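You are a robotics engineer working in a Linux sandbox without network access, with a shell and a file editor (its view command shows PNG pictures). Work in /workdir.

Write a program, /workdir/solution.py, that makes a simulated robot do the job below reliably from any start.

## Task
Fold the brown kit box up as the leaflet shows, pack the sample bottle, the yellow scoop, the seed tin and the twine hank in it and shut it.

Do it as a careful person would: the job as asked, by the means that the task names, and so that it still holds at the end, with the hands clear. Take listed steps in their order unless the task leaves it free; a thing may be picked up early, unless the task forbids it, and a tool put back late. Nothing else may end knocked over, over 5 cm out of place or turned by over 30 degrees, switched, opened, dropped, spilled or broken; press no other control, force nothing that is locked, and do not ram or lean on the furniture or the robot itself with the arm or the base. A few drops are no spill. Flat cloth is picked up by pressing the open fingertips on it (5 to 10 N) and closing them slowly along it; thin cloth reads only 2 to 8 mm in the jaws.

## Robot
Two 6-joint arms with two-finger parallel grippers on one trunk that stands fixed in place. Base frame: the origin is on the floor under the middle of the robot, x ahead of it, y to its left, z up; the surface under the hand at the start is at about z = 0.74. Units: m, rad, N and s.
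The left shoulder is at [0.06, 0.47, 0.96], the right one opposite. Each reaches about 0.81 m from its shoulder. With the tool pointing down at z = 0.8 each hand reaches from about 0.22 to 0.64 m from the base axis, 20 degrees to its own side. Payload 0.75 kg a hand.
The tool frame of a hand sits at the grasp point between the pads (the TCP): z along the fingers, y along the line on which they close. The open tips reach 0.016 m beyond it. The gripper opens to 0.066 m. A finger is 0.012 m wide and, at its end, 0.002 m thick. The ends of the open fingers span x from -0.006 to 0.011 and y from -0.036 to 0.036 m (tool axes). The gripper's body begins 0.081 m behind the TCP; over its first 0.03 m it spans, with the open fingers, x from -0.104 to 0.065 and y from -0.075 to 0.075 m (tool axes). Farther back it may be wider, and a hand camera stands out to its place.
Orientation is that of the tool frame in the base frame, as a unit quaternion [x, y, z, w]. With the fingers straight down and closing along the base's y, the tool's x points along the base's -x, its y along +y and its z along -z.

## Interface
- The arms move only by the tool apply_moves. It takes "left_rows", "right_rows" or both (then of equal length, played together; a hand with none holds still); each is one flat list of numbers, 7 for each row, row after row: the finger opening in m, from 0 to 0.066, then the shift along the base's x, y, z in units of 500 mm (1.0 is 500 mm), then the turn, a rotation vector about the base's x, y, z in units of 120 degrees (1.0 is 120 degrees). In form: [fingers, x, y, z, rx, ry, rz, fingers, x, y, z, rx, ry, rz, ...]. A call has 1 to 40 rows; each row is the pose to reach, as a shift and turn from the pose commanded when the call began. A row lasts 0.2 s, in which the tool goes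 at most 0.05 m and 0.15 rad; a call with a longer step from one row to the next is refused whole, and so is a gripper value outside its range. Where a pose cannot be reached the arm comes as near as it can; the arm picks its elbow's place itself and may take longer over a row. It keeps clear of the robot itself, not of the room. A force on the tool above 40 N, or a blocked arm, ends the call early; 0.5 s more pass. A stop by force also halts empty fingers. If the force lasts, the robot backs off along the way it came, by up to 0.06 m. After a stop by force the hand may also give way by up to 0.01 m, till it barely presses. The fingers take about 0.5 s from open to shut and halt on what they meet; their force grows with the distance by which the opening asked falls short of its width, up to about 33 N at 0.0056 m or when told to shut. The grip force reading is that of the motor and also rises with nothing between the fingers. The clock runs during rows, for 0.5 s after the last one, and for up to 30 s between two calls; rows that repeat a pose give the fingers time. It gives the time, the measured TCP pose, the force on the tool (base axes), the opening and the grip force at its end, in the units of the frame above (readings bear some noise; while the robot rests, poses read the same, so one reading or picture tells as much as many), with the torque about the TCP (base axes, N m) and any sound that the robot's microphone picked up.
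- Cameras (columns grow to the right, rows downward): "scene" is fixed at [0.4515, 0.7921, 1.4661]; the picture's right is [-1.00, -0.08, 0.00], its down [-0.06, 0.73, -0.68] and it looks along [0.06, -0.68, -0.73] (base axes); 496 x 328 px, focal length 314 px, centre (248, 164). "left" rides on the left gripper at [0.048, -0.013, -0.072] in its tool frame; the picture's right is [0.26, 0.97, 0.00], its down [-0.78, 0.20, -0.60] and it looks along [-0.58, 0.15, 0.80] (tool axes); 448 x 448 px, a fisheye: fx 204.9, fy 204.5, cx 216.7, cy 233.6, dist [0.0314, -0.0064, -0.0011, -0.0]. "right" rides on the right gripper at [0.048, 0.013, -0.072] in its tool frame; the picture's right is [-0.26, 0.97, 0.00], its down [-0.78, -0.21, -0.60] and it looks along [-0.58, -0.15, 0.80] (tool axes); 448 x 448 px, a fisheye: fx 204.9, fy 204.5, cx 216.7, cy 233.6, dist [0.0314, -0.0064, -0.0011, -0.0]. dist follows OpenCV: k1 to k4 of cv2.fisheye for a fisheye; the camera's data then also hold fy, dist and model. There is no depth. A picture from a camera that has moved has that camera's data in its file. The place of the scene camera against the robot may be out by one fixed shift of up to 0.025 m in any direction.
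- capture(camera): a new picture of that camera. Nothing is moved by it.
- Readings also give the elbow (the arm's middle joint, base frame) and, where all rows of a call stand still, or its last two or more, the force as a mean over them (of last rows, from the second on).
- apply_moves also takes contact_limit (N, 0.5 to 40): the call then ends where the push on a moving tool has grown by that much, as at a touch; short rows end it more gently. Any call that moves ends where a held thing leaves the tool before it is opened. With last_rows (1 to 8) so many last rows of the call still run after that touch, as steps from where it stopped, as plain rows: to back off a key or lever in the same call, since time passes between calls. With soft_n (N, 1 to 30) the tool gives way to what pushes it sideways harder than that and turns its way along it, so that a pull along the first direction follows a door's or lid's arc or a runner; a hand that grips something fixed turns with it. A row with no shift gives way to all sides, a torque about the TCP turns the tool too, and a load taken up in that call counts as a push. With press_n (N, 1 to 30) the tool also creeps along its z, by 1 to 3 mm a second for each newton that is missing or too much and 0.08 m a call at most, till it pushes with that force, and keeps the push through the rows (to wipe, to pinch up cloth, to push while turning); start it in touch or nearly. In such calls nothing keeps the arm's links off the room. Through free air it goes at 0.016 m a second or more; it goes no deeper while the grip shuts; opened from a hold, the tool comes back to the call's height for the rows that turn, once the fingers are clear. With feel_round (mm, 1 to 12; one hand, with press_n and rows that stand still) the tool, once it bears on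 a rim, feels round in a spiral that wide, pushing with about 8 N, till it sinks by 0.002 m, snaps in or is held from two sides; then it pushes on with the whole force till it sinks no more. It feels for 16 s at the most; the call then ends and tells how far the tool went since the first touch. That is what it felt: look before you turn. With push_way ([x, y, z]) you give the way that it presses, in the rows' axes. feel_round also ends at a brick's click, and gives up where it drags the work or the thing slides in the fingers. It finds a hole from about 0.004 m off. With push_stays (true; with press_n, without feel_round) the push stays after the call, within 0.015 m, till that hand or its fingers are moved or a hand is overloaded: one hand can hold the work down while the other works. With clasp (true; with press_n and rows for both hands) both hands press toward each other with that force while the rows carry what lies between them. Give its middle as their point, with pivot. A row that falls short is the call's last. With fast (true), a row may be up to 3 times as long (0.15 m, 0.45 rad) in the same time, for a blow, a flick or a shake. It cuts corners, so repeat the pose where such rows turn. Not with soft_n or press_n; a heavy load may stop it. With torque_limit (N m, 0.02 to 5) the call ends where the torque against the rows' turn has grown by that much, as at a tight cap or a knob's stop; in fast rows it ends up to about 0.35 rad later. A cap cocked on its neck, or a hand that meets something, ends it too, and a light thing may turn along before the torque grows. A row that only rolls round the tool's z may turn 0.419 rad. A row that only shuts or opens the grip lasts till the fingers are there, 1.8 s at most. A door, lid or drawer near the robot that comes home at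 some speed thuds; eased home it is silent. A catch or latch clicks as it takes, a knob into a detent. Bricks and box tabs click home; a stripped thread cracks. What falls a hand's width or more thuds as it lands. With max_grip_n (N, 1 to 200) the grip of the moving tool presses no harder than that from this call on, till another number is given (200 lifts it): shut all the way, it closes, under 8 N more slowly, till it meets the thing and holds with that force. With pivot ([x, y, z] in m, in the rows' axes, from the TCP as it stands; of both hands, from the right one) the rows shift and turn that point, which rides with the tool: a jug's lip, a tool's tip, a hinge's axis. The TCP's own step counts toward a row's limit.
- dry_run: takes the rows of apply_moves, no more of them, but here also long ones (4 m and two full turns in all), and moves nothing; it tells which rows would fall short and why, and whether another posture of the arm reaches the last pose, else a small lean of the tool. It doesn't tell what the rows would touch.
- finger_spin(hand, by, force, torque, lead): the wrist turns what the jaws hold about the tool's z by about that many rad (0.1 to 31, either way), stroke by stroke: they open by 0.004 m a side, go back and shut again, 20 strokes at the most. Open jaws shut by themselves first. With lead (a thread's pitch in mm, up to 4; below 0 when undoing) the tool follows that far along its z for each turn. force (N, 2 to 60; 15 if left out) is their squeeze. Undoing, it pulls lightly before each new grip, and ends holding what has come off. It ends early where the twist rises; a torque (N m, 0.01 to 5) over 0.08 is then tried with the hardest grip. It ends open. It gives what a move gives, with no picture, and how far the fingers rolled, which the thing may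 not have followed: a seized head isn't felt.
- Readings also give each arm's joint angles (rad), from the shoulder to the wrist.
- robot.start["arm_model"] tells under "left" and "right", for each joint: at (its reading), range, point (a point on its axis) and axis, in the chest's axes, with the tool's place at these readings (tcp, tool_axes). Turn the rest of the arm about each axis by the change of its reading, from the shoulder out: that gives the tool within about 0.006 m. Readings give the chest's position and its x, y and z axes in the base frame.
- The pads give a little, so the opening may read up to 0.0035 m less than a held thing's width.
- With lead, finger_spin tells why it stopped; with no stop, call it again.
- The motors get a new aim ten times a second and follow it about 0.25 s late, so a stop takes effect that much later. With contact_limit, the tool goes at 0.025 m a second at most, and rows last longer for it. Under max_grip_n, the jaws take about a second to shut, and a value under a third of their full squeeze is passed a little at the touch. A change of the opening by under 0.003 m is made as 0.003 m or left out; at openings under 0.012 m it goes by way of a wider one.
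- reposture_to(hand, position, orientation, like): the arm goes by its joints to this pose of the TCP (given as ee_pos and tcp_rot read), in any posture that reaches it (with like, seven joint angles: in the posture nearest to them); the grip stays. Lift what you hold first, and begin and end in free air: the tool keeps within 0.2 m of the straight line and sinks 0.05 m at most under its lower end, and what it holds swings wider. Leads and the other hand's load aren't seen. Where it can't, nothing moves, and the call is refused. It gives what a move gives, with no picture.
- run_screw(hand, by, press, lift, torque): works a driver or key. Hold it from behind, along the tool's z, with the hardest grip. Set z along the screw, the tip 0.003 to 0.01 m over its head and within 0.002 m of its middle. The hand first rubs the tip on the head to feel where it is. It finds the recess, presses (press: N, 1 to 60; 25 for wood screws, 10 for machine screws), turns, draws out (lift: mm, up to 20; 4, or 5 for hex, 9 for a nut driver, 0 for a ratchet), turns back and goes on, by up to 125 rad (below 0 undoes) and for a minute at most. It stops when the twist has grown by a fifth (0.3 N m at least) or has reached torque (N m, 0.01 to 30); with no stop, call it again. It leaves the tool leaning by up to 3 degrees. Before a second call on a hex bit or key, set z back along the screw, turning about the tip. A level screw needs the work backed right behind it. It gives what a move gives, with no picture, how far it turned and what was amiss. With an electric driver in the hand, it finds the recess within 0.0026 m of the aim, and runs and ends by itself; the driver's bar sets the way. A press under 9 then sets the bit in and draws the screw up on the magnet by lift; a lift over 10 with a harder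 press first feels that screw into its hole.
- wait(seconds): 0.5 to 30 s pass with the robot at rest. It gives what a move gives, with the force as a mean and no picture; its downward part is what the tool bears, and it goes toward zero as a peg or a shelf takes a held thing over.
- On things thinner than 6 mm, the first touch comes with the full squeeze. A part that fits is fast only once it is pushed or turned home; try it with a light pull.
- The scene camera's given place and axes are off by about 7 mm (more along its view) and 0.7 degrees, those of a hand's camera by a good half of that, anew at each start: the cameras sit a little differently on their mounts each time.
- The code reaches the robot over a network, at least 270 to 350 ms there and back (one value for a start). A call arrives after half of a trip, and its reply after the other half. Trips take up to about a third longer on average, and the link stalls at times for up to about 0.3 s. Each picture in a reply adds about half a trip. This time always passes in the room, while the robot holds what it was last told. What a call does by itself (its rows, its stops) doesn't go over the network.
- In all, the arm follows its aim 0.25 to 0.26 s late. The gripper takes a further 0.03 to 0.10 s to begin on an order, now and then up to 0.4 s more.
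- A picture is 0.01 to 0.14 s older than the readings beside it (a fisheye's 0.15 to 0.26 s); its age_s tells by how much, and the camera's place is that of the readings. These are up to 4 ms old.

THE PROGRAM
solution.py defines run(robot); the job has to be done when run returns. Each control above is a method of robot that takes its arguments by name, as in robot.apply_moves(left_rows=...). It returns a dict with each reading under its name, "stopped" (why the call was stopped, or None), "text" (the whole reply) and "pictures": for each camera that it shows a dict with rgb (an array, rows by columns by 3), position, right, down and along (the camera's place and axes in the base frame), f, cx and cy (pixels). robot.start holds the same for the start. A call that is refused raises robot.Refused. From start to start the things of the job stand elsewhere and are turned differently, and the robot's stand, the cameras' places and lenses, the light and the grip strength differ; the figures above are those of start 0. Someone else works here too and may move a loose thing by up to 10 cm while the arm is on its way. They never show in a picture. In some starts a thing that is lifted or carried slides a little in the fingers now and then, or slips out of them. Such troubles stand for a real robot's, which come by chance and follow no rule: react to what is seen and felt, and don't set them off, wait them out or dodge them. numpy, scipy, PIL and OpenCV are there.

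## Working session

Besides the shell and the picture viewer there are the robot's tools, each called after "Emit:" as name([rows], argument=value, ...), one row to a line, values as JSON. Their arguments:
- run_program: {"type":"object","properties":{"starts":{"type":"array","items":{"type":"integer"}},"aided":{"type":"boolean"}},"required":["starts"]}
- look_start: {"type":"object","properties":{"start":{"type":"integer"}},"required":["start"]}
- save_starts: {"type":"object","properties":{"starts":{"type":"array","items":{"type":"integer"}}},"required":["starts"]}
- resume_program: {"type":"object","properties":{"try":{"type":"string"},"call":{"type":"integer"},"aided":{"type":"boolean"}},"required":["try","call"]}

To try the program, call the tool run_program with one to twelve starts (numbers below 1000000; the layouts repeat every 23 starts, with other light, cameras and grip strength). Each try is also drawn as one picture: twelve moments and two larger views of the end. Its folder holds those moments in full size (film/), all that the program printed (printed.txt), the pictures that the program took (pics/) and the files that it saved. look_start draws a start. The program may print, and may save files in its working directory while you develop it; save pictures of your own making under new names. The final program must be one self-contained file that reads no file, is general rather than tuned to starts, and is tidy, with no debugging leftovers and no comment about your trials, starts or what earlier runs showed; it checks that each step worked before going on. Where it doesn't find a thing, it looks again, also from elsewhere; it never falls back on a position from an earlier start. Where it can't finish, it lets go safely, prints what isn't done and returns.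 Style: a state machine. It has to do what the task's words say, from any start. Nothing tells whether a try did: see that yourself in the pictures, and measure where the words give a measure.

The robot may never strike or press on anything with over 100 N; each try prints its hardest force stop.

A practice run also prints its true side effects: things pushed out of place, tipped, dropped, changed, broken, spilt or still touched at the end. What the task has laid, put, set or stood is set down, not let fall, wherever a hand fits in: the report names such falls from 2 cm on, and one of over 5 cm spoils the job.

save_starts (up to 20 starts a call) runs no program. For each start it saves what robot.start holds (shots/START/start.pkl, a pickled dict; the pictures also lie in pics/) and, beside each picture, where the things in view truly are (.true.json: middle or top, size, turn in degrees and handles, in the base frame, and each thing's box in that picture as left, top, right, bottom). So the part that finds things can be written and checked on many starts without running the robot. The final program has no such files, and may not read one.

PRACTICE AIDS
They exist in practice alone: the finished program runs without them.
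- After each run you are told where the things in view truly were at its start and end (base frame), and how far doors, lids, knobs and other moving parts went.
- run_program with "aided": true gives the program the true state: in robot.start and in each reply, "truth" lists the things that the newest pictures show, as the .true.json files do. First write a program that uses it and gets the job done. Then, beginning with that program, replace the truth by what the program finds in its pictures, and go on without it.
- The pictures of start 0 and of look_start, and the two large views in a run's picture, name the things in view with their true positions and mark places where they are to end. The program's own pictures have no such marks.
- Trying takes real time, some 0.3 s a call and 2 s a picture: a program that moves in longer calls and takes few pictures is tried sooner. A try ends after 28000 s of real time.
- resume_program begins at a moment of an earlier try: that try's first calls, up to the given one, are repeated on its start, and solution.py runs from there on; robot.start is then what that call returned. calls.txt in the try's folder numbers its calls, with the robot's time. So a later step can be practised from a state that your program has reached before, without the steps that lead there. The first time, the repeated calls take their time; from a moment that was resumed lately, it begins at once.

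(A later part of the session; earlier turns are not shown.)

```bash
cd /workdir && cat src_074/d_fold.py
```

```text
# ------------------------------------------------------------------------------------------------ folding
SIDES, WINGS = ('right side', 'left side'), ('right wing', 'left wing')
FRONT_EARS, BACK_EARS = ('right front ear', 'left front ear'), ('right back ear', 'left back ear')

# A fold's crease and length; the squeeze, the inward push and the angle to bend it to, each for the first lift and
# for later ones; the angle that it should keep, and how far from the crease the fingertip presses at most.
Fold = namedtuple('Fold', 'hinge out length squeeze inward end keep far')
FOLDS = {'inner': Fold((0, -109.5), (0, -1), 46.5, (12, 9), (12, 8), (55, 60), 16, 20),
         'front': Fold((0, -66.5), (0, -1), 46, (11, 9), (11, 7), (42, 88), 35, 26),
         'flap': Fold((30, 232.5), (0, 1), 35, (14, 7), (13, 7), (46, 92), 36, 40),
         **{n: Fold(PANELS[n].hinge, PANELS[n].out, 43.5, (10.5, 6), (7, 6), (42, 140), 62, 26) for n in SIDES},
         **{n: Fold(PANELS[n].hinge, PANELS[n].out, 34.2, (11, 6), (7, 6), (42, 164), 85, 38) for n in WINGS}}


def bend(box, name):
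    """A fold's angle; the inner wall's counts with that of the narrow wall top on which it hangs."""
    return box[name] + (box['top'] if name == 'inner' else 0)


def kept(angle):
    """The angle that a crease springs back to."""
    return max(0, 0.58 * angle - 6.5)


def stepped(openings, last):
    """The jaws only make steps of over 3 mm, so an opening is kept till the next differs by that much."""
    out = []
    for opening in openings:
        last = opening if abs(opening - last) > 3.1 else last
        out.append(last)
    return out


def pinch_reach(cut):
    return [cut.aim((-u, z), tilt, gap) for u, z, tilt, gap in
            ((18, 60, 0, 66), (18, 3, -3, 66), (18, 3, 18, 58), (22, 3, 34, 48), (45, 3, 50, 28))]


def ease(cell, centres, yaws, name):
    """How well the left arm works at a fold, for boxes at these places: up to 1, and under 0 where it cannot."""
    fold, shoulder = FOLDS[name], complex(*cell.left.shoulder[:2])
    hinge, out = centres + spin(yaws) * complex(*fold.hinge), spin(yaws) * complex(*fold.out)
    edge, wrist, radius = hinge + out * (fold.length + 4), hinge - out * 170, abs(hinge - shoulder)
    across = np.degrees(abs(np.angle(out / (hinge - shoulder))))
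    return np.min([(radius - 300) / 90, (560 - radius) / 70, (hinge.real - 310) / 20, (545 - hinge.imag) / 20,
                   (across - 52) / 35, 0.3 + (165 - across) / 45, (edge.real - 305) / 15, (545 - edge.imag) / 15,
                   (575 - abs(wrist - shoulder)) / 70, (abs(wrist - shoulder) - 240) / 50, (wrist.real - 270) / 30,
                   (660 - wrist.real) / 30, np.ones_like(radius)], 0)


def arrange(cell, names):
    """Moves the box, if need be, to where one of these folds can be worked well, and tells which."""
    box = cell.box
    has_wall = max(box[side] for side in SIDES) > 60

    def margin(name, centre, yaw):
        cuts = (Section(*FOLDS[name][:2], facing, centre, yaw) for facing in (1, -1))
        return max(cell.left.margin(pinch_reach(cut)) for cut in cuts)

    x, y, turn = (a.ravel() for a in np.meshgrid(np.arange(330, 570, 10), np.arange(160, 530, 10),
                                                 np.arange(-175, 176, 5) if has_wall else 0))
    centres, yaws = np.r_[box.centre, x + 1j * y], box.yaw + np.r_[0, turn]
    eases = np.array([ease(cell, centres, yaws, name) for name in names])
    merit = eases.max(0) + 0.3 * (eases.min(0) > 0.6) - abs(yaws - box.yaw) / 600 - abs(centres - box.centre) / 1000
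    merit[0] += 0.4 if has_wall or max(box[side] for side in SIDES) < 8 else 1
    order = np.argsort(-merit)[:12000]
    order = order[(order == 0) | cell.has_room(centres[order], yaws[order])]
    for k in [*order[:150], *order[150:6000:15], 0]:
        name = names[eases[:, k].argmax()]
        if margin(name, centres[k], yaws[k]) < (0.14 if k else 0.06):
            continue
        if k and has_wall:
            plan = cell.plan_carry(centres[k], yaws[k])
            if plan is None:
                continue
            cell.carry(*plan)
        elif k:
            cell.drag(centres[k])
        return name
    raise Trouble('no place where the fold can be reached')


class Pinch:
    """Folds a panel up with the left hand: one fingertip presses on the card inside the crease, the other finger
    bites the panel's edge, and the hand rolls about the first."""
    Row = namedtuple('Row', 'angle tilt gap')
    FLAT = 9
    skews = {}  # for each fold, how much more the hand seems to be tilted than it is

    def __init__(self, cell, name):
        self.cell, self.hand, self.box, self.name, self.fold = cell, cell.left, cell.box, name, FOLDS[name]
        self.cut = cell.section(*self.fold[:2], pinch_reach)
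        self.depth, self.tilt, self.skew, self.rows = 0, 0, self.skews.get(name.replace('front', 'inner'), 0), []

    @property
    def angle(self):
        return bend(self.box, self.name)

    def outline(self, angle):
        """The panel's outer face; the front wall's includes the wall top."""
        links = [(43, angle), (7, angle + self.box['top'])] if self.name == 'front' else [(self.fold.length, angle)]
        joint, points = np.array([0, 1.5]), []
        for length, a in links:
            points += [joint + heading(a) * s + heading(a - 90) * 1.5 for s in np.linspace(0, length, int(length) + 2)]
            joint = joint + heading(a) * length
        return np.array(points)

    def room(self, far):
        return min(OPEN - 2.7 - self.outline(min(self.angle, 90))[:, 0].max(), far)

    def row(self, angle, tilt):
        face = self.outline(angle) + [self.depth, -3]
        touched = face @ heading(tilt + 90) > -0.3
        touched[-1] = True
        return self.Row(angle, tilt, (face @ heading(tilt))[touched].max())

    def lean(self, angle, bite):
        """The tilt at which the panel's edge lies so far up the outer finger."""
        edge = self.outline(min(angle, 110))[-1] + [self.depth, -3]
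        tilt = bearing(edge) - math.degrees(math.asin(min(bite / np.linalg.norm(edge), 1))) + max(0, angle - 110) * 0.6
        return min(tilt, 50, max(12, bearing(self.outline(angle)[-10] + [self.depth, -3])) if angle > 100 else 50)

    def aim(self, tilt, gap, z=3, **how):
        return self.cut.aim((-self.depth, z), tilt + self.skew, gap, **how)

    def level(self, gap):
        """The tilt at which the outer fingertip just clears the table while the inner one stands on the card."""
        return -math.degrees((THICK - 0.45) / gap)

    def hover(self, far):
        hand, box = self.hand, self.box

        def above():
            self.cut.follow(box)
            self.depth, height = self.room(far), max(25, self.outline(self.angle)[-1, 1] + 15)
            if self.name == 'front':
                edge = wall_point(box['front'], box['top'], box['inner'], 42)
                self.depth, height = min(self.depth, 58 - max(edge[0], 0)), max(edge[1] + 25, 70)
            return self.aim(0, OPEN, height)

        self.cell.approach(hand, above)
        way = [above(), self.aim(0, OPEN, 9 + 21 * sin(self.angle) * (self.name == 'front'))]
        self.depth = self.room(far)
        hand.go(*way, self.aim(0, OPEN, 8, rows=1 + 3 * (self.name == 'front')), speed=14)

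    def land(self, far):
        self.cut.follow(self.box)
        self.depth, self.tilt, self.rows = self.room(far), self.level(OPEN) + 1.2, []
        self.hand.go(self.aim(self.tilt, OPEN, 8), self.aim(self.tilt, OPEN), self.aim(self.tilt, OPEN, down=16, rows=2),
                     HOLD, speed=8)
        self.cell.look(self.hand)
        self.cut.follow(self.box)
        u, z = self.cut.tips(self.hand)[0]
        if abs(z - 3) > 6 or u > -5:
            raise Trouble('the fingertip missed the card')
        self.depth = -u
        self.anchor(OPEN)

    def anchor(self, gap):
        """Takes the inner fingertip's place as the pivot. Where it has drifted, it has taken the box along."""
        hand, cut, before = self.hand, self.cut, self.cut.origin
        tip = hand.fingertips()[::cut.facing][0]
        hand.displace(tip - hand.aim.p - hand.aim.R @ (TIPS - [0, cut.facing * gap / 2, 0]))
        cut.origin = tip + cut.out * self.depth - UP * THICK
        if self.rows and not self.cell.pin:
            self.box.moved(self.box.centre + complex(*(cut.origin - before)[:2]), self.box.yaw, 3)

    def rock(self, tip, span):
        """Stands on one fingertip, and tells how high that seems to be."""
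        point = (-self.depth, THICK) if tip == INNER else (OPEN - self.depth, 0)
        self.hand.go(self.cut.aim(point, self.skew + self.level(OPEN) - tip * span, OPEN, tip, down=14, rows=3), HOLD)
        return self.cut.tips(self.hand)[tip == OUTER][1], self.cut.tilt(self.hand)

    def feel_table(self):
        """Rocks from the card to the table: the heights at which the fingertips touch tell the hand's true tilt."""
        for span in (1.4,) if self.name in self.skews else (4, 1.2):
            rise, turn = np.subtract(self.rock(OUTER, span), self.rock(INNER, span))
            self.skew = self.skews[self.name] = math.degrees((rise + THICK) / (OPEN + 170 * math.radians(turn)))

    def bite(self):
        """Shuts on the edge of a panel that lies nearly flat, as low down as can be. Tells whether it has hold."""
        hand, fold, edge = self.hand, self.fold, self.outline(max(self.angle, 0))[:, 0].max()
        gap = min(self.depth + edge, OPEN - 3.1)
        if self.name != 'front':
            self.feel_table()
            hand.go(self.aim(self.level(gap), gap, down=21, inward=fold.inward[0], rows=2), HOLD)
            self.tilt = 2 * self.level(gap) + self.skew - self.cut.tilt(hand)
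        hand.go(self.aim(self.tilt, gap, down=21, inward=fold.inward[0]), Aim(grip=gap - 9), HOLD, grip_n=fold.squeeze[0])
        if hand.squeeze < 0.6 * fold.squeeze[0] or hand.gap - edge < 1:
            return False
        self.depth = hand.gap - edge + 1
        self.anchor(hand.gap + 1)
        return True

    def roll_up(self, start, angles):
        """Rolls through these angles, the jaws asked to shut further than the panel lets them."""
        fold, (first, bite, extra) = self.fold, start
        rows = [self.row(a, self.lean(a, bite + np.clip((a - 55) * 0.12, 0, max(0, 14 - bite)))
                         + extra * max(0, 1 - (a - first) / 70)) for a in angles]
        deep = first > self.FLAT
        grips = stepped([min(row.gap - (np.interp(row.angle, [65, 100], [6, 3]) if deep else 11), self.hand.aim.grip)
                         for row in rows], self.hand.aim.grip)
        downs = np.interp(angles, [20, 55, 90], [21, 18, 15])
        aims = [self.aim(row.tilt, row.gap, grip=grip, down=down, inward=np.interp(row.angle, [130, 160], [fold.inward[deep], 1.5]))
                for row, grip, down in zip(rows, grips, downs)]
        self.hand.go(aims[0], *([Aim(rows=3)] if deep and not self.rows else []), *aims[1:], grip_n=fold.squeeze[deep])
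        self.rows += rows
        self.anchor(rows[-1].gap)

    def lift(self):
        """Bends the panel as far as its bite allows: a flat one only so far that it can be taken deeper next time."""
        first = max(0, float(self.angle))
        bite = self.outline(first)[-1, 1]
        start = first, bite, max(self.tilt - self.lean(first, bite), -20) if first < 60 else 0
        end = self.fold.end[first > self.FLAT]
        angles = [first - 2.5 * (first > 12)]
        while angles[-1] < end:
            angles.append(min(end, angles[-1] + (2.5 if angles[-1] < min(first + 25, 50) else 4.5 if angles[-1] < 70 else 7)))
        for stage in np.split(angles[1:], np.searchsorted(angles[1:], [a for a in (22, 56, 85, 115) if first + 8 < a < end - 12])):
            self.roll_up(start, stage)
            if first <= self.FLAT and self.hand.squeeze < 3 and stage[-1] < end:
                self.rows = []
                break
        return first > self.FLAT

    def lower(self, again=False):
        """Lets the panel back slowly, for one that snaps back loses its fold; then opens."""
        tilt, gap = self.cut.tilt(self.hand) - self.skew, self.hand.gap
        rows = [row for row in self.rows if not self.hand.unsure or row.tilt < tilt - 1]
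        rest = kept(rows[-1].angle) if rows else 0
        rows = [row for row in rows[-2::-1] if row.angle > rest - 2]
        rows = [row for k, row in enumerate(rows) if row.angle > 70 or row.angle < rest + 8 or k % 2]
        grips = stepped([max(row.gap - 3, gap - 4) for row in rows], self.hand.aim.grip)
        way = [self.aim(row.tilt, row.gap, grip=grip, down=10, inward=np.clip((row.angle - rest) / 4, 0, 2.5))
               for row, grip in zip(rows, grips)]
        tilt, gap = rows[-1][1:] if rows else (tilt, gap)
        level = self.level(OPEN)
        self.box.doubt(self.name, 0 if rest < 70 else 10, max(rest + 20, self.angle + 5))
        self.box.loosen([0, 1, 5], [4, 4, 2])
        try:
            self.hand.go(*way, self.aim(tilt, gap, grip=gap + 5, down=4, rows=2),
                         self.aim(max(level, tilt - 8), min(OPEN, gap + 16), 6, rows=2),
                         self.aim(level, OPEN, 8, rows=2), *([HOLD] if rest < 30 else []), grip_n=FULL_GRIP)
        except Stopped:
            if again:
                raise
            self.lower(again=True)

    def leave(self):
        height = self.outline(90)[-1, 1] + 18 + 42 * (self.name == 'front')
        self.hand.go(self.aim(0, OPEN, height), self.cut.aim((-55, height + 65), 0, OPEN, MIDDLE), HOLD, speed=35)
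        self.cell.look(self.hand)

    def fold_up(self):
        self.hover(self.fold.far)
        for _ in range(6):
            self.land(self.fold.far)
            if self.angle <= self.FLAT and not self.bite():
                gap = self.hand.gap
                self.hand.go(self.aim(self.tilt, gap, grip=gap + 3, rows=2), self.aim(self.tilt, gap, 9, grip=gap + 3),
                             self.aim(0, OPEN, 9, rows=2), grip_n=FULL_GRIP)
                continue
            try:
                done = self.lift()
            except Stopped:
                done = True
            self.lower()
            if done or self.hand.unsure:
                break
            self.cell.look(self.hand)
            if self.angle > self.fold.keep + 3:
                break
        self.leave()

    def press_flat(self, peak, hardest):
        """Bends a side wall right over and presses it down to this angle, so that it springs back only till upright.
        That takes a firm push near its edge, for its ears stand on the card and have to give way."""
        hand, cut = self.hand, self.cut
        self.hover(55)
        self.land(55)
        first, lever = self.angle, min(40, 0.82 * self.depth)

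        def pressed(angle):
            tip = heading(angle) * lever + heading(angle - 90) * 1.5 + [self.depth, -4]
            return self.Row(angle, bearing(tip), np.linalg.norm(tip))

        def follow(rows, downs, bear):
            grips = stepped([row.gap - 1.5 for row in rows[::-1]], 99)[::-1]
            hand.go(*(self.aim(row.tilt, row.gap, grip=grip, down=down, inward=(0.25 + 0.06 * bear) * down, bear=bear)
                      for row, grip, down in zip(rows, grips, np.linspace(*downs, len(rows)))), HOLD)
            self.rows += rows

        rows = [self.row(a, min(self.tilt + (a - first + 3) * 0.9, pressed(131).tilt)) for a in np.linspace(first - 3, 131, 12)]
        with suppress(Stopped):
            for part in (rows[:6], rows[6:]):
                follow(part, (14, 14), INNER)
                self.anchor(part[-1].gap)
            follow([pressed(a) for a in np.linspace(133, 146, 5)], (16, 24), 0)
            if lever > 39:
                follow([pressed(a) for a in np.linspace(148, peak, 7)], (25, hardest), 0.8)
        self.lower()
        for ear in ('front ear', 'back ear'):
            self.box.doubt(self.name.replace('side', ear), -55, 3)
        self.leave()

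    def scoop(self, gap):
        """Lifts the inner wall with the outer finger, till the other can stand on the front wall."""
        hand, cut = self.hand, self.cut

        def beyond(z):
            cut.follow(self.box)
            return cut.aim((self.outline(self.angle)[-1, 0] + 5, z), -25, gap, OUTER)

        self.cell.approach(hand, lambda: beyond(55))
        way = [beyond(55), beyond(6), cut.aim((9, 6), -25, gap, OUTER, inward=4, down=2, rows=7)]
        for inward in (4, 2.5, 1):
            hand.go(*way, cut.aim((-21, 3), 0, gap, inward=inward, down=4, rows=4),
                    cut.aim((-21, 3), 0, gap, inward=inward, down=15, rows=2), HOLD)
            self.cell.look(hand)
            cut.follow(self.box)
            self.depth = -cut.tips(hand)[0][0]
            if self.depth < 27:
                break
            way = [cut.aim((-21, 5), 0, gap, inward=2, rows=2), cut.aim((-17, 6), 0, gap, rows=2)]
        if not 7 < self.depth < 38:
            raise Trouble('the fingertip missed the front wall')

    def curl(self):
        """Creases the narrow wall top rather than the inner wall that hangs on it: the hand rolls with its jaws still,
        which draws the edge upward while bending it over."""
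        self.scoop(42)
        self.rows, tilts = [self.row(angle, 50) for angle in (100, 116)], np.linspace(0, 50, 13)
        self.anchor(42)
        for _, _, gap in self.rows:
            self.hand.go(*(self.aim(tilt, gap, grip=gap - 1.5, down=16, inward=5) for tilt in (0, 0, *tilts)), HOLD)
            self.anchor(gap)
            self.hand.go(*(self.aim(tilt, gap + 8 - tilt / 10, down=10, inward=2) for tilt in tilts[::-2]))
        self.hand.go(self.aim(0, min(OPEN, self.depth + 40), down=6, rows=3), self.aim(0, OPEN, 8, rows=2))
        self.box.doubts['inner'] = [{'top': top, 'inner': inner} for top in np.arange(14, 66, 3.5) for inner in (2, 22)]
        self.box.loosen([0, 1, 5], [4, 4, 2])
        self.leave()


def turn_ear(cell, name):
    """Takes an ear of an upright side by its faces and turns it well past square, so that it stays square."""
    hand, box = cell.left, cell.box
    sx, sy = np.sign(PANELS[name].hinge)
    first, side = box[name], box[PANELS[name].parent]

    def aim(angle, facing, grip, up=0, rows=1):
        along = np.array([-sx * sin(angle), sy * cos(angle), 0])
        lean = 38 / math.tan(math.radians(np.interp(angle, [min(first, 69), 70], [side, 89])))
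        point = box.world(np.array([sx * (101.5 + lean), sy * 63.3, 29 + up]) + along * 35)
        return aim_at(point, tool_axes(facing * box.direction(along), -UP), grip=grip, rows=rows)

    def farthest(facing):
        angles = np.arange(first, 164, 4)
        margins = [hand.margin([aim(a, facing, 0) for a in np.linspace(first, end, 5)]) for end in angles]
        return max([-99] + [a for a, margin in zip(angles, margins) if margin > 0.05])

    facing = max((1, -1), key=farthest)
    end = min(163, farthest(facing) + 2)
    if end < first + 20:
        raise Trouble('the ear is out of the wrist\'s reach')
    hand.travel(aim(first, facing, 26, 35), cell.headroom())
    cell.look(hand)
    first, rest = box[name], kept(end) + 3.5
    hand.go(aim(first, facing, 26, 35), aim(first, facing, 26), aim(first, facing, 0, rows=2), Aim(rows=3), speed=16, grip_n=12)
    if not 0.8 < hand.gap < 7:
        raise Trouble('the ear is not in the jaws')
    box.doubt(name, first, rest + 20)
    there, back = (np.linspace(a, b, int(abs(b - a) / 8) + 2) for a, b in ((first, end), (end, rest)))
    hand.go(*(aim(a, facing, 0) for a in there), HOLD, turn=0.14)
    hand.go(*(aim(a, facing, 0) for a in back), aim(rest, facing, 20, rows=3), aim(rest, facing, 20, 35), HOLD,
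            turn=0.14, grip_n=FULL_GRIP)
    cell.look(hand)


def wall_point(front, top, inner, s):
    """A point on the inner wall's outer face, s from its crease, in the front wall's section."""
    whole = front + top + inner
    return [0, 1.5] + heading(front) * 43 + heading(front + top) * 7 + heading(whole) * s + heading(whole - 90) * 1.5


ROLLED = {'front': 89, 'top': 80, 'inner': 98}
LOCKED = {'front': 90, 'top': 85, 'inner': 94, **dict.fromkeys(SIDES + FRONT_EARS, 89.5)}


class RollOver:
    """Stands the front wall up with the outer fingertip, sweeps the inner wall over the ears with the other, and
    brings its tabs home."""

    def __init__(self, cell):
        self.cell, self.hand, self.box = cell, cell.left, cell.box
        self.cut = cell.section((0, -66.5), (0, -1), lambda cut: [
            cut.aim(point, tilt, gap, OUTER) for point, tilt, gap in (((75, 85), -42, 40), ((3, 33), -42, 40), ((2, 5), 8, 10))])
        self.inward, self.down = 6, 6.5

    def aim(self, point, tilt, gap, bear=OUTER, more_in=0, more_down=0, **how):
        return self.cut.aim(point, tilt, gap, OUTER, inward=self.inward + more_in, down=self.down + more_down, bear=bear, **how)

    def trim(self, point, tilt, gap, bear=OUTER):
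        """Corrects the pushes by how the wall stands and by the fingertip's height."""
        tip = self.cut.tips(self.hand)[1]
        self.inward += np.clip(0.45 * (87 - bearing(tip - [1.5, 1.5])), -3, 3)
        self.down += np.clip(0.6 * (tip[1] - point[1]), -4, 4)
        self.hand.go(self.aim(point, tilt, gap, bear))

    def sweep(self):
        hand, box, cut, aim = self.hand, self.box, self.cut, self.aim

        def outside(clear, up):
            cut.follow(box)
            return cut.aim(wall_point(box['front'], box['top'], box['inner'], 24) + [clear, up], -42, 40)

        self.cell.approach(hand, lambda: outside(12, 45))
        first, last = complex(*wall_point(box['front'], box['top'], box['inner'], 24)), -26 + 60j
        arc = [(first * (last / first) ** part, part) for part in np.linspace(0, 1, 8)[:-1]]
        hand.go(outside(12, 45), outside(12, 0))
        hand.go(*(cut.aim((p.real, p.imag), -42, 40, inward=1 + 4.5 * part, down=4 * part) for p, part in arc),
                aim((3, 33), -42, 40, 0, more_down=-2), aim((2.2, 34), -18, 38, 0), HOLD, speed=8)
        self.trim((2.2, 34), -18, 38, 0)
        self.inward, self.down = self.inward - 2, self.down + 2
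        hand.go(aim((2.2, 31), -7, 34.5, -0.4), aim((2.2, 26), 0, 29, -0.6, rows=3), HOLD, speed=8)
        self.trim((2.2, 26), 0, 29, -0.6)

    def squeeze_home(self):
        """The tabs stand on the base short of their slots. A squeeze at the inner wall's foot pushes them along, while
        the hand rolls so that it also drags that wall upward."""
        hand, aim, point, clicks = self.hand, self.aim, (4.5, 10), self.cell.clicks
        self.inward -= 1
        hand.go(aim(point, 8, 30, -0.6, rows=4), HOLD, speed=8)
        self.down += np.clip(0.6 * (self.cut.tips(hand)[1][1] - point[1]), -4, 4)
        hand.go(aim(point, 8, 27, -0.6, -2, grip=22, rows=2), aim(point, 8, 25, -0.6, -3, grip=0, rows=2),
                aim((1.5, 10), -2, 12, -0.6, -6, -4, grip=0, rows=5), HOLD, grip_n=FULL_GRIP)
        for _ in range(3):
            gap = hand.gap
            if self.cell.clicks > clicks:
                break
            if gap < 13:
                return hand.go(aim((3, 10), 6, gap, -0.6, -2, grip=0, rows=4), HOLD)
            hand.go(aim((1.5, 10), -2, gap, -0.6, -3, -3, grip=gap - 2, rows=2), aim(point, 7, gap, -0.6, -3, grip=gap - 2, rows=3),
                    aim(point, 7, gap, -0.6, -4, grip=0, rows=2), aim((1.5, 10), -2, 10, -0.6, -7, -4, grip=0, rows=4), HOLD)

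    def roll(self):
        hand, box, clicks = self.hand, self.box, self.cell.clicks
        try:
            self.sweep()
            self.squeeze_home()
            p, R = hand.pose()
            hand.go(Aim(p, R, 30, 4), Aim(p + UP * 6 + self.cut.out * 6, R, OPEN, 3))
        finally:
            box.doubt('inner', 45, 130)
            sprung = [dict(choice, front=a) for choice in box.doubts['inner'][::3] for a in (38, 46, 54, 62)]
            box.doubts = {'front': [ROLLED] + sprung * (self.cell.clicks == clicks)}
            box.loosen([0, 1, 5], [5, 5, 2])
        hand.travel(self.cut.aim((-15, 110), 0, OPEN, MIDDLE), self.cell.headroom())
        self.cell.look(hand)


def press_ridge(cell):
    """Presses on the rolled front wall till its tabs click."""
    hand, box, clicks = cell.left, cell.box, cell.clicks
    cut = cell.section((0, -63), (1, 0), lambda cut: [cut.aim((0, 46), 0, OPEN, MIDDLE)])

    def on(z, **how):
        cut.follow(box)
        return cut.aim((0, z), 0, OPEN, MIDDLE, **how)

    cell.approach(hand, lambda: on(85))
    hand.go(on(60), on(47, down=4), speed=10)
    try:
        for down in (12, 20, 27):
            if cell.clicks == clicks:
                hand.go(on(46, down=down, rows=2), HOLD)
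    except Stopped:
        pass
    hand.go(on(48, rows=3), on(90), HOLD)
    cell.look(hand)
```

```bash
cd /workdir && cat src/c_cell.py src/g_job.py
```

```text
# ------------------------------------------------------------------------------------------------ the work place
NEARBY, ANYWHERE = (24, 10, 4), (130, 50, 10)  # searches for the box: reach, turn and step
INNER, MIDDLE, OUTER = -1, 0, 1

# Where on the box the right hand holds it down, leaning by how much and reaching how far, and where the box then lies.
Hold = namedtuple('Hold', 'spot tilt reach centre yaw')
BY_FLAP, BY_RIDGE = Hold((0, 250, 3), 38, 712, 440 + 345j, 156), Hold((30, -63, 46), 44, 692, 380 + 205j, -16)


class Section:
    """The upright plane across a crease, in which the jaws close: u runs outward from the crease, and z up. The
    camera's side of the hand faces one way or the other along the crease; a tilt leans the hand's top inward."""

    def __init__(self, at, out, facing, centre, yaw):
        self.at, self.local_out, self.facing = at, out, facing
        self.place(centre, yaw)

    def place(self, centre, yaw):
        origin, out = centre + spin(yaw) * complex(*self.at), spin(yaw) * complex(*self.local_out)
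        self.origin, self.out = np.array([origin.real, origin.imag, TABLE]), np.array([out.real, out.imag, 0])
        self.along = cross(UP, self.out) * self.facing

    def follow(self, box):
        self.place(box.centre, box.yaw)

    def aim(self, point, tilt, gap, tip=INNER, grip=None, down=0, inward=0, rows=1, bear=None):
        """Puts a fingertip on the point (u, z) when the jaws are `gap` apart, and pushes with it, or with the point
        `bear` between the two tips."""
        R = tool_axes(self.along, self.out * sin(tilt) - UP * cos(tilt))
        on, through = (TIPS + [0, self.facing * side * gap / 2, 0] for side in (tip, tip if bear is None else bear))
        return aim_at(self.origin + self.out * point[0] + UP * point[1], R, on, gap if grip is None else grip, rows,
                      -UP * down - self.out * inward, through)

    def tips(self, arm):
        """Where the inner and the outer fingertip are."""
        return [np.array([(p - self.origin) @ self.out, p[2] - self.origin[2]]) for p in arm.fingertips()[::self.facing]]

    def tilt(self, arm):
        z = arm.pose()[1][:, 2]
        return bearing((-z[2], z @ self.out))


class Cell(Rig):
    """The robot together with what it knows of the things before it."""

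    def __init__(self, robot):
        super().__init__(robot)
        self.box, self.board, self.mounts = Box(), None, {}

    def view(self, arm):
        view = View(arm, self.robot.capture(camera=arm.name)['pictures'][arm.name])
        if arm not in self.mounts:
            self.mounts[arm] = view.mount_error()
        view.lever = view.lever + self.mounts[arm]
        return view

    def look(self, *arms, search=NEARBY, rocking=False):
        self.box.observe([self.view(arm) for arm in arms], search, rocking)
        for arm in arms:
            arm.correct(*self.box.errors(arm, self.box.x))

    def headroom(self):
        """The height at which a hand passes over the box."""
        return TABLE + max(85, self.box.rim()[:, 2].max() + 38)

    def clear_height(self, arm):
        """The same, but lower for a hand that is on the near side of the lid."""
        behind = self.box.local(arm.aim.p)[1] > 60 and arm is self.left
        return self.headroom() if behind else TABLE + 95

    def off_board(self, points):
        """How far points lie outside the goods board; under 0 on it."""
        local = (points - self.board.centre) / spin(self.board.yaw)
        return np.maximum(abs(local.real) - 125, abs(local.imag) - 95)

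    def section(self, at, out, path):
        """The section of a crease, facing the way in which the left hand best follows a path on it."""
        return self.left.easiest([Section(at, out, facing, self.box.centre, self.box.yaw) for facing in (1, -1)], path)

    def approach(self, arm, aim):
        """Goes to an aim that is worked out from the box's place, looks, and goes again if the box is elsewhere."""
        for _ in range(3):
            arm.travel(aim(), self.headroom())
            self.look(arm)
            if np.linalg.norm(aim().p - arm.aim.p) < 20:
                return
        raise Trouble('the box does not stay where it is')

    def lookout(self, arm, centre):
        """A pose high up, from which a hand's camera has a good view of a place."""
        way = centre - complex(*arm.shoulder[:2])
        spot = complex(*arm.shoulder[:2]) + way / abs(way) * np.clip(abs(way) - 40, 300, 480)
        height = max(930, self.headroom() if arm is self.left else 0)
        return Aim(np.array([spot.real, spot.imag, height]), about_z(np.angle(way)) @ DOWNWARD, OPEN)

    def overlook(self, arm, centre):
        aim = self.lookout(arm, centre)
        arm.travel(aim, aim.p[2])

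    def take_over(self, arm):
        """Gets the other hand out of the way, if it is near the middle."""
        other = self.left if arm is self.right else self.right
        if other.aim.p[1] * -other.side < 290:
            self.park(other)

    def survey(self, search=ANYWHERE):
        """Finds the box from high above, from up to three places."""
        box, left = self.box, self.left
        middle = box.centre + spin(box.yaw) * 40j
        for aside in (0, -50 + 80j, 40 - 70j):
            self.overlook(left, middle + aside)
            try:
                box.loosen([0, 1, 5], [8, 8, 4])
                return self.look(left, search=search)
            except Lost:
                for name in list(PANELS)[1:]:
                    if box[name] > 10 and box.loose[NUMBER[name]] and name != 'top' and name not in box.doubts:
                        box.loosen([6 + NUMBER[name]], 8)
        raise Lost('the box is not to be found')

    def park(self, arm):
        self.rise(arm)
        arm.reposture(Aim(np.array([330, -310 * arm.side, max(970, self.headroom() + 20)]), DOWNWARD))

    def rise(self, arm):
        """Lets go and lifts a hand clear; a slanting hand rights itself on the way as far as it has to."""
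        if arm is self.right:
            self.pin = None
        p, R = arm.aim.p, arm.aim.R
        upright = turned(cross(R[:, 2], -UP) * 0.3) @ R
        back = unit((arm.shoulder - p) * [1, 1, 0])
        for way in ([Aim(p, R, min(OPEN, arm.gap + 22), 4), Aim(np.r_[p[:2], max(p[2], self.headroom())], R)],
                    [Aim(p + UP * 15, R, min(OPEN, arm.gap + 22), 3),
                     Aim(np.r_[(p + back * 40)[:2], max(p[2], self.headroom())], upright)]):
            if arm.margin(way) > -0.06:
                with suppress(Trouble):
                    return arm.go(*way, HOLD, speed=16, grip_n=FULL_GRIP)
        arm.reposture(self.lookout(arm, complex(*p[:2])))

    # The right hand holds the card down, leaning toward its shoulder for reach.
    def slanted(self, point, tilt, down=0, up=0, rows=1):
        away = unit((point - self.right.shoulder) * [1, 1, 0])
        R = tool_axes(-away * cos(tilt) - UP * sin(tilt), away * sin(tilt) - UP * cos(tilt))
        return aim_at(point + UP * up, R, TIPS + [5.1, 0, 0], 30, rows, -UP * down)

    def hold_down(self, hold):
        right, box, spot, tilt = self.right, self.box, hold.spot, hold.tilt
        if self.pin and np.linalg.norm(self.pin.p - self.slanted(box.world(spot), tilt).p) < 30:
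            return
        self.let_go()
        self.bring(*self.station(hold))
        self.take_over(right)
        if right not in self.mounts:
            right.go(Aim(grip=OPEN))
            self.view(right)
        right.reposture(self.slanted(box.world(spot), tilt, up=70))
        right.go(self.slanted(box.world(spot), tilt, up=40), HOLD)
        self.look(right)
        point = box.world(spot)
        pin = self.slanted(point, tilt, down=19, rows=4)
        right.go(self.slanted(point, tilt, up=40), self.slanted(point, tilt), pin, Aim(rows=3), speed=12)
        self.pin = pin
        if np.linalg.norm(right.pose()[0] - pin.p) > 16:
            self.let_go()
            raise Trouble('the right hand missed the card')

    def let_go(self):
        if self.pin:
            self.right.go(self.pin._replace(load=np.zeros(6)))
            self.park(self.right)

    # Moving the box to where the hands can work on it.
    def has_room(self, centres, yaws):
        rim = self.box.rim()[::2]
        points = centres[:, None] + spin(yaws)[:, None] * (rim[:, 0] + 1j * rim[:, 1])
        return ((points.real.max(1) < 660) & (points.real.min(1) > 200) & (points.imag.min(1) > 20)
                & (self.off_board(points).min(1) > 14))

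    def drag(self, to):
        """Slides the flat blank under two fingertips."""
        left, box = self.left, self.box
        cut = self.section((0, 0), (1, 0), lambda cut: [cut.aim((0, 3), 0, 40, MIDDLE)])

        def touch(z, **how):
            cut.follow(box)
            return cut.aim((0, z), 0, 40, MIDDLE, **how)

        self.approach(left, lambda: touch(45))
        press, way = touch(3, down=8, rows=2), np.array([(to - box.centre).real, (to - box.centre).imag, 0])
        left.go(touch(15), touch(3), press, press._replace(p=press.p + way + unit(way) * 8), HOLD, speed=16)
        left.go(Aim(press.p + way, press.R, rows=2), Aim(press.p + way + UP * 70, press.R, OPEN), HOLD)
        box.moved(to, box.yaw, 8)
        self.look(left)

    def sweep(self, to, yaw):
        """The places by which the box slides and turns to a new one, keeping off the board and the far side."""
        box, rim = self.box, self.box.rim()
        rim = rim[:, 0] + 1j * rim[:, 1]
        start, end = box.centre + spin(box.yaw) * 50j, to + spin(yaw) * 50j
        places = []
        for f in np.linspace(0, 1, max(3, int(abs(yaw - box.yaw) / 10), int(abs(to - box.centre) / 25)) + 1):
            turn = box.yaw + (yaw - box.yaw) * f
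            centre = start + (end - start) * f - spin(turn) * 50j
            if 0 < f < 1:
                centre -= max(0, (centre + spin(turn) * rim).real.max() - 660)
                while self.off_board(centre + spin(turn) * rim).min() < 14:
                    centre += 5j
            places.append((centre, turn))
        return places

    def plan_carry(self, to, yaw):
        """The side wall to take the box by, as a function that gives the hand's aims, and the places on the way."""
        places, plans = self.sweep(to, yaw), []
        deep = 20 if self.box.loose[NUMBER['front']] else 28
        for name, facing, lean in product(SIDES, (1, -1), (0.7, 0.2)):
            def hold(place, up, gap, rows=1, panel=PANELS[name], facing=facing, angle=self.box[name], lean=lean):
                cut = Section((panel.hinge[0], 25), panel.out, facing, *place)
                return cut.aim(heading(angle) * (deep + up) + [0, 1.5], (angle - 90) * lean, gap, MIDDLE, rows=rows)
            if self.box[name] > 60:
                path = [hold(places[0], 42, 0), *(hold(place, 0, 0) for place in places), hold(places[-1], 42, 0)]
                if min(aim.p[0] for aim in path) > 280 and self.left.margin(path) > 0.08:
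                    rolls = [self.left.joints_for(aim)[5] for aim in (path[0], path[-1])]
                    plans.append((max(np.abs(rolls)) + 0.3 * abs(rolls[0] - self.left.q[5]) - lean, hold))
        return (min(plans, key=lambda plan: plan[0])[1], places) if plans else None

    def carry(self, hold, places):
        left, box = self.left, self.box
        self.approach(left, lambda: hold((box.centre, box.yaw), 42, 36))
        here = box.centre, box.yaw
        if abs(box.centre - places[0][0]) > 30:
            raise Trouble('the box has been moved')
        left.go(hold(here, 0, 36), hold(here, 0, 0, 3), HOLD, speed=12)
        if not 0.5 < left.gap < 6:
            raise Trouble('the side wall is not in the jaws')
        box.moved(*places[-1], 6)
        left.go(hold(here, 0, 0, 2), *(hold(place, 0, 0) for place in places[1:]), Aim(rows=1),
                hold(places[-1], 0, 36, 3), hold(places[-1], 42, 36), HOLD, speed=22)
        self.look(left)

    def bring(self, to, yaw):
        """Slides the box to a place, turning it by way of another where the wrist cannot do it at once."""
        box = self.box
        for _ in range(4):
            turn = wrap(yaw - box.yaw)
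            if abs(turn) < 6 and abs(box.centre - to) < 14:
                return
            self.let_go()
            turns = turn, turn - math.copysign(360, turn)
            stages = [(to, t) for t in turns] + [(complex(x, y), t / 2) for t in turns
                                                 for x in (440, 400, 480) for y in (360, 320, 400)]
            plan = next(filter(None, (self.plan_carry(centre, box.yaw + t) for centre, t in stages)), None)
            if plan is None:
                break
            self.carry(*plan)
        raise Trouble('the box cannot be brought into place')

    def station(self, hold):
        """The free place nearest to a hold's own at which the right hand reaches its spot."""
        x, y, turn = (a.ravel() for a in np.meshgrid(np.arange(-30, 61, 10), np.arange(-20, 91, 5), np.arange(-15, 16, 5)))
        centres, yaws = hold.centre + x + 1j * y, hold.yaw + turn
        reach = abs(centres + spin(yaws) * complex(*hold.spot[:2]) - complex(*self.right.shoulder[:2]))
        cost = np.hypot(x, y) + 2 * abs(turn) + 4 * (reach - hold.reach).clip(0) + 1e3 * ~self.has_room(centres, yaws)
        return centres[cost.argmin()], yaws[cost.argmin()]


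# ------------------------------------------------------------------------------------------------ the job
class Job:
    """A state machine. Each state looks whether its step is done; if so it names the next state, else it works at the
    step once more and names itself. After trouble the hands are freed, the box is found again and the state goes on."""
    PATIENCE = 22

    def __init__(self, robot):
        self.cell = Cell(robot)
        self.box, self.packer = self.cell.box, Packer(self.cell)
        self.visits, self.tries = Counter(), Counter()
        self.clicks_before_roll = 0

    def lacking(self, names, limits):
        """Those of these creases that are not bent far enough; less is asked of one that has been worked more often."""
        return [name for name in names if self.box[name] < limits[min(self.tries[name], len(limits) - 1)]]

    def turn_ears(self, ears):
        """Works on the first ear that is not in yet, and tells whether there was one."""
        out = self.lacking(ears, (79, 79, 79, 70))
        if out:
            self.cell.hold_down(BY_FLAP)
            self.tries[out[0]] += 1
            turn_ear(self.cell, out[0])
        return bool(out)

    def find_things(self):
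        """find the blank and the goods board"""
        cell = self.cell
        cell.right.reposture(Aim(np.array([330, -310.0, 970]), DOWNWARD))
        cell.left.reposture(Aim(np.array([400, 260.0, 950]), about_z(-0.4) @ DOWNWARD))
        cell.look(cell.left, search=(170, 180, 14))
        cell.board = find_board(cell)
        return self.raise_sides

    def raise_sides(self):
        """fold both sides up"""
        low = self.lacking(SIDES, (180, 86, 85, 82, 78))
        if not low:
            return self.turn_front_ears
        name = arrange(self.cell, [name for name in low if self.box[name] > 8] or low)
        if self.box[name] < FOLDS[name].keep:
            Pinch(self.cell, name).fold_up()
        else:
            self.tries[name] += 1
            Pinch(self.cell, name).press_flat(156 + 3 * self.tries[name], 25 + 3 * self.tries[name])
        return self.raise_sides

    def turn_front_ears(self):
        """fold the front ears in"""
        return self.turn_front_ears if self.turn_ears(FRONT_EARS) else self.raise_front

    def raise_front(self):
        """fold the front wall up"""
        if self.box['front'] >= FOLDS['front'].keep:
            return self.roll_over
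        self.cell.hold_down(BY_FLAP)
        curled = bend(self.box, 'inner')
        if self.box['front'] > 10 or self.tries['curl'] and curled > 42 - 3 * self.tries['curl']:
            Pinch(self.cell, 'front').fold_up()
        elif curled < FOLDS['inner'].keep:
            Pinch(self.cell, 'inner').fold_up()
        else:
            Pinch(self.cell, 'inner').curl()
            self.tries['curl'] += 1
        return self.raise_front

    def roll_over(self):
        """roll the inner wall over the ears till its tabs click"""
        cell, box = self.cell, self.box
        if box['front'] > 76:
            if cell.clicks > self.clicks_before_roll or self.tries['ridge'] > 2:
                box.lock(LOCKED)
                return self.turn_back_ears
            self.tries['ridge'] += 1
            press_ridge(cell)
        elif box['front'] < FOLDS['front'].keep - 4:
            return self.raise_front
        else:
            cell.hold_down(BY_FLAP)
            self.clicks_before_roll = cell.clicks
            RollOver(cell).roll()
        return self.roll_over

    def turn_back_ears(self):
        """fold the back ears in"""
        return self.turn_back_ears if self.turn_ears(BACK_EARS) else self.raise_wings

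    def raise_wings(self):
        """fold the lid's wings up"""
        self.cell.let_go()
        low = self.lacking(WINGS, (85, 85, 84, 83, 82, 80, 78))
        if not low:
            return self.raise_flap
        name = arrange(self.cell, [name for name in low if self.box[name] > 8] or low)
        self.tries[name] += 1
        Pinch(self.cell, name).fold_up()
        return self.raise_wings

    def raise_flap(self):
        """fold the lid's flap up"""
        if self.box['flap'] >= FOLDS['flap'].keep:
            return self.raise_back
        self.cell.hold_down(BY_RIDGE)
        Pinch(self.cell, 'flap').fold_up()
        return self.raise_flap

    def raise_back(self):
        """fold the back wall up"""
        if self.box['back'] >= 24:
            self.cell.let_go()
            return self.pack
        self.cell.hold_down(BY_RIDGE)
        raise_back(self.cell)
        return self.raise_back

    def pack(self):
        """pack the goods"""
        if len(self.packer.packed) == len(GOODS) and self.packer.all_in():
            return self.shut_lid
        self.packer.move_one()
        return self.pack

    def shut_lid(self):
        """shut the lid"""
        if slope(self.box) < 3:
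            return None
        if slope(self.box) > 45:
            self.cell.hold_down(BY_RIDGE)
        Shutting(self.cell).shut()
        return self.shut_lid

    def recover(self, trouble):
        cell = self.cell
        for _ in range(3):
            try:
                cell.rise(cell.left)
                if isinstance(trouble, Lost) or not cell.pin:
                    cell.park(cell.right)
                return cell.survey()
            except Trouble as again:
                trouble = again

    def run(self):
        state = self.find_things
        while state:
            self.visits[state.__name__] += 1
            if self.visits[state.__name__] > self.PATIENCE:
                print(f'Not done: could not {state.__doc__}, nor what follows it.')
                break
            try:
                state = state()
            except Trouble as trouble:
                self.recover(trouble)
        for arm in (self.cell.left, self.cell.right):
            try:
                self.cell.park(arm)
            except Trouble:
                print(f'The {arm.name} hand could not be parked.')


def run(robot):
    Job(robot).run()
```

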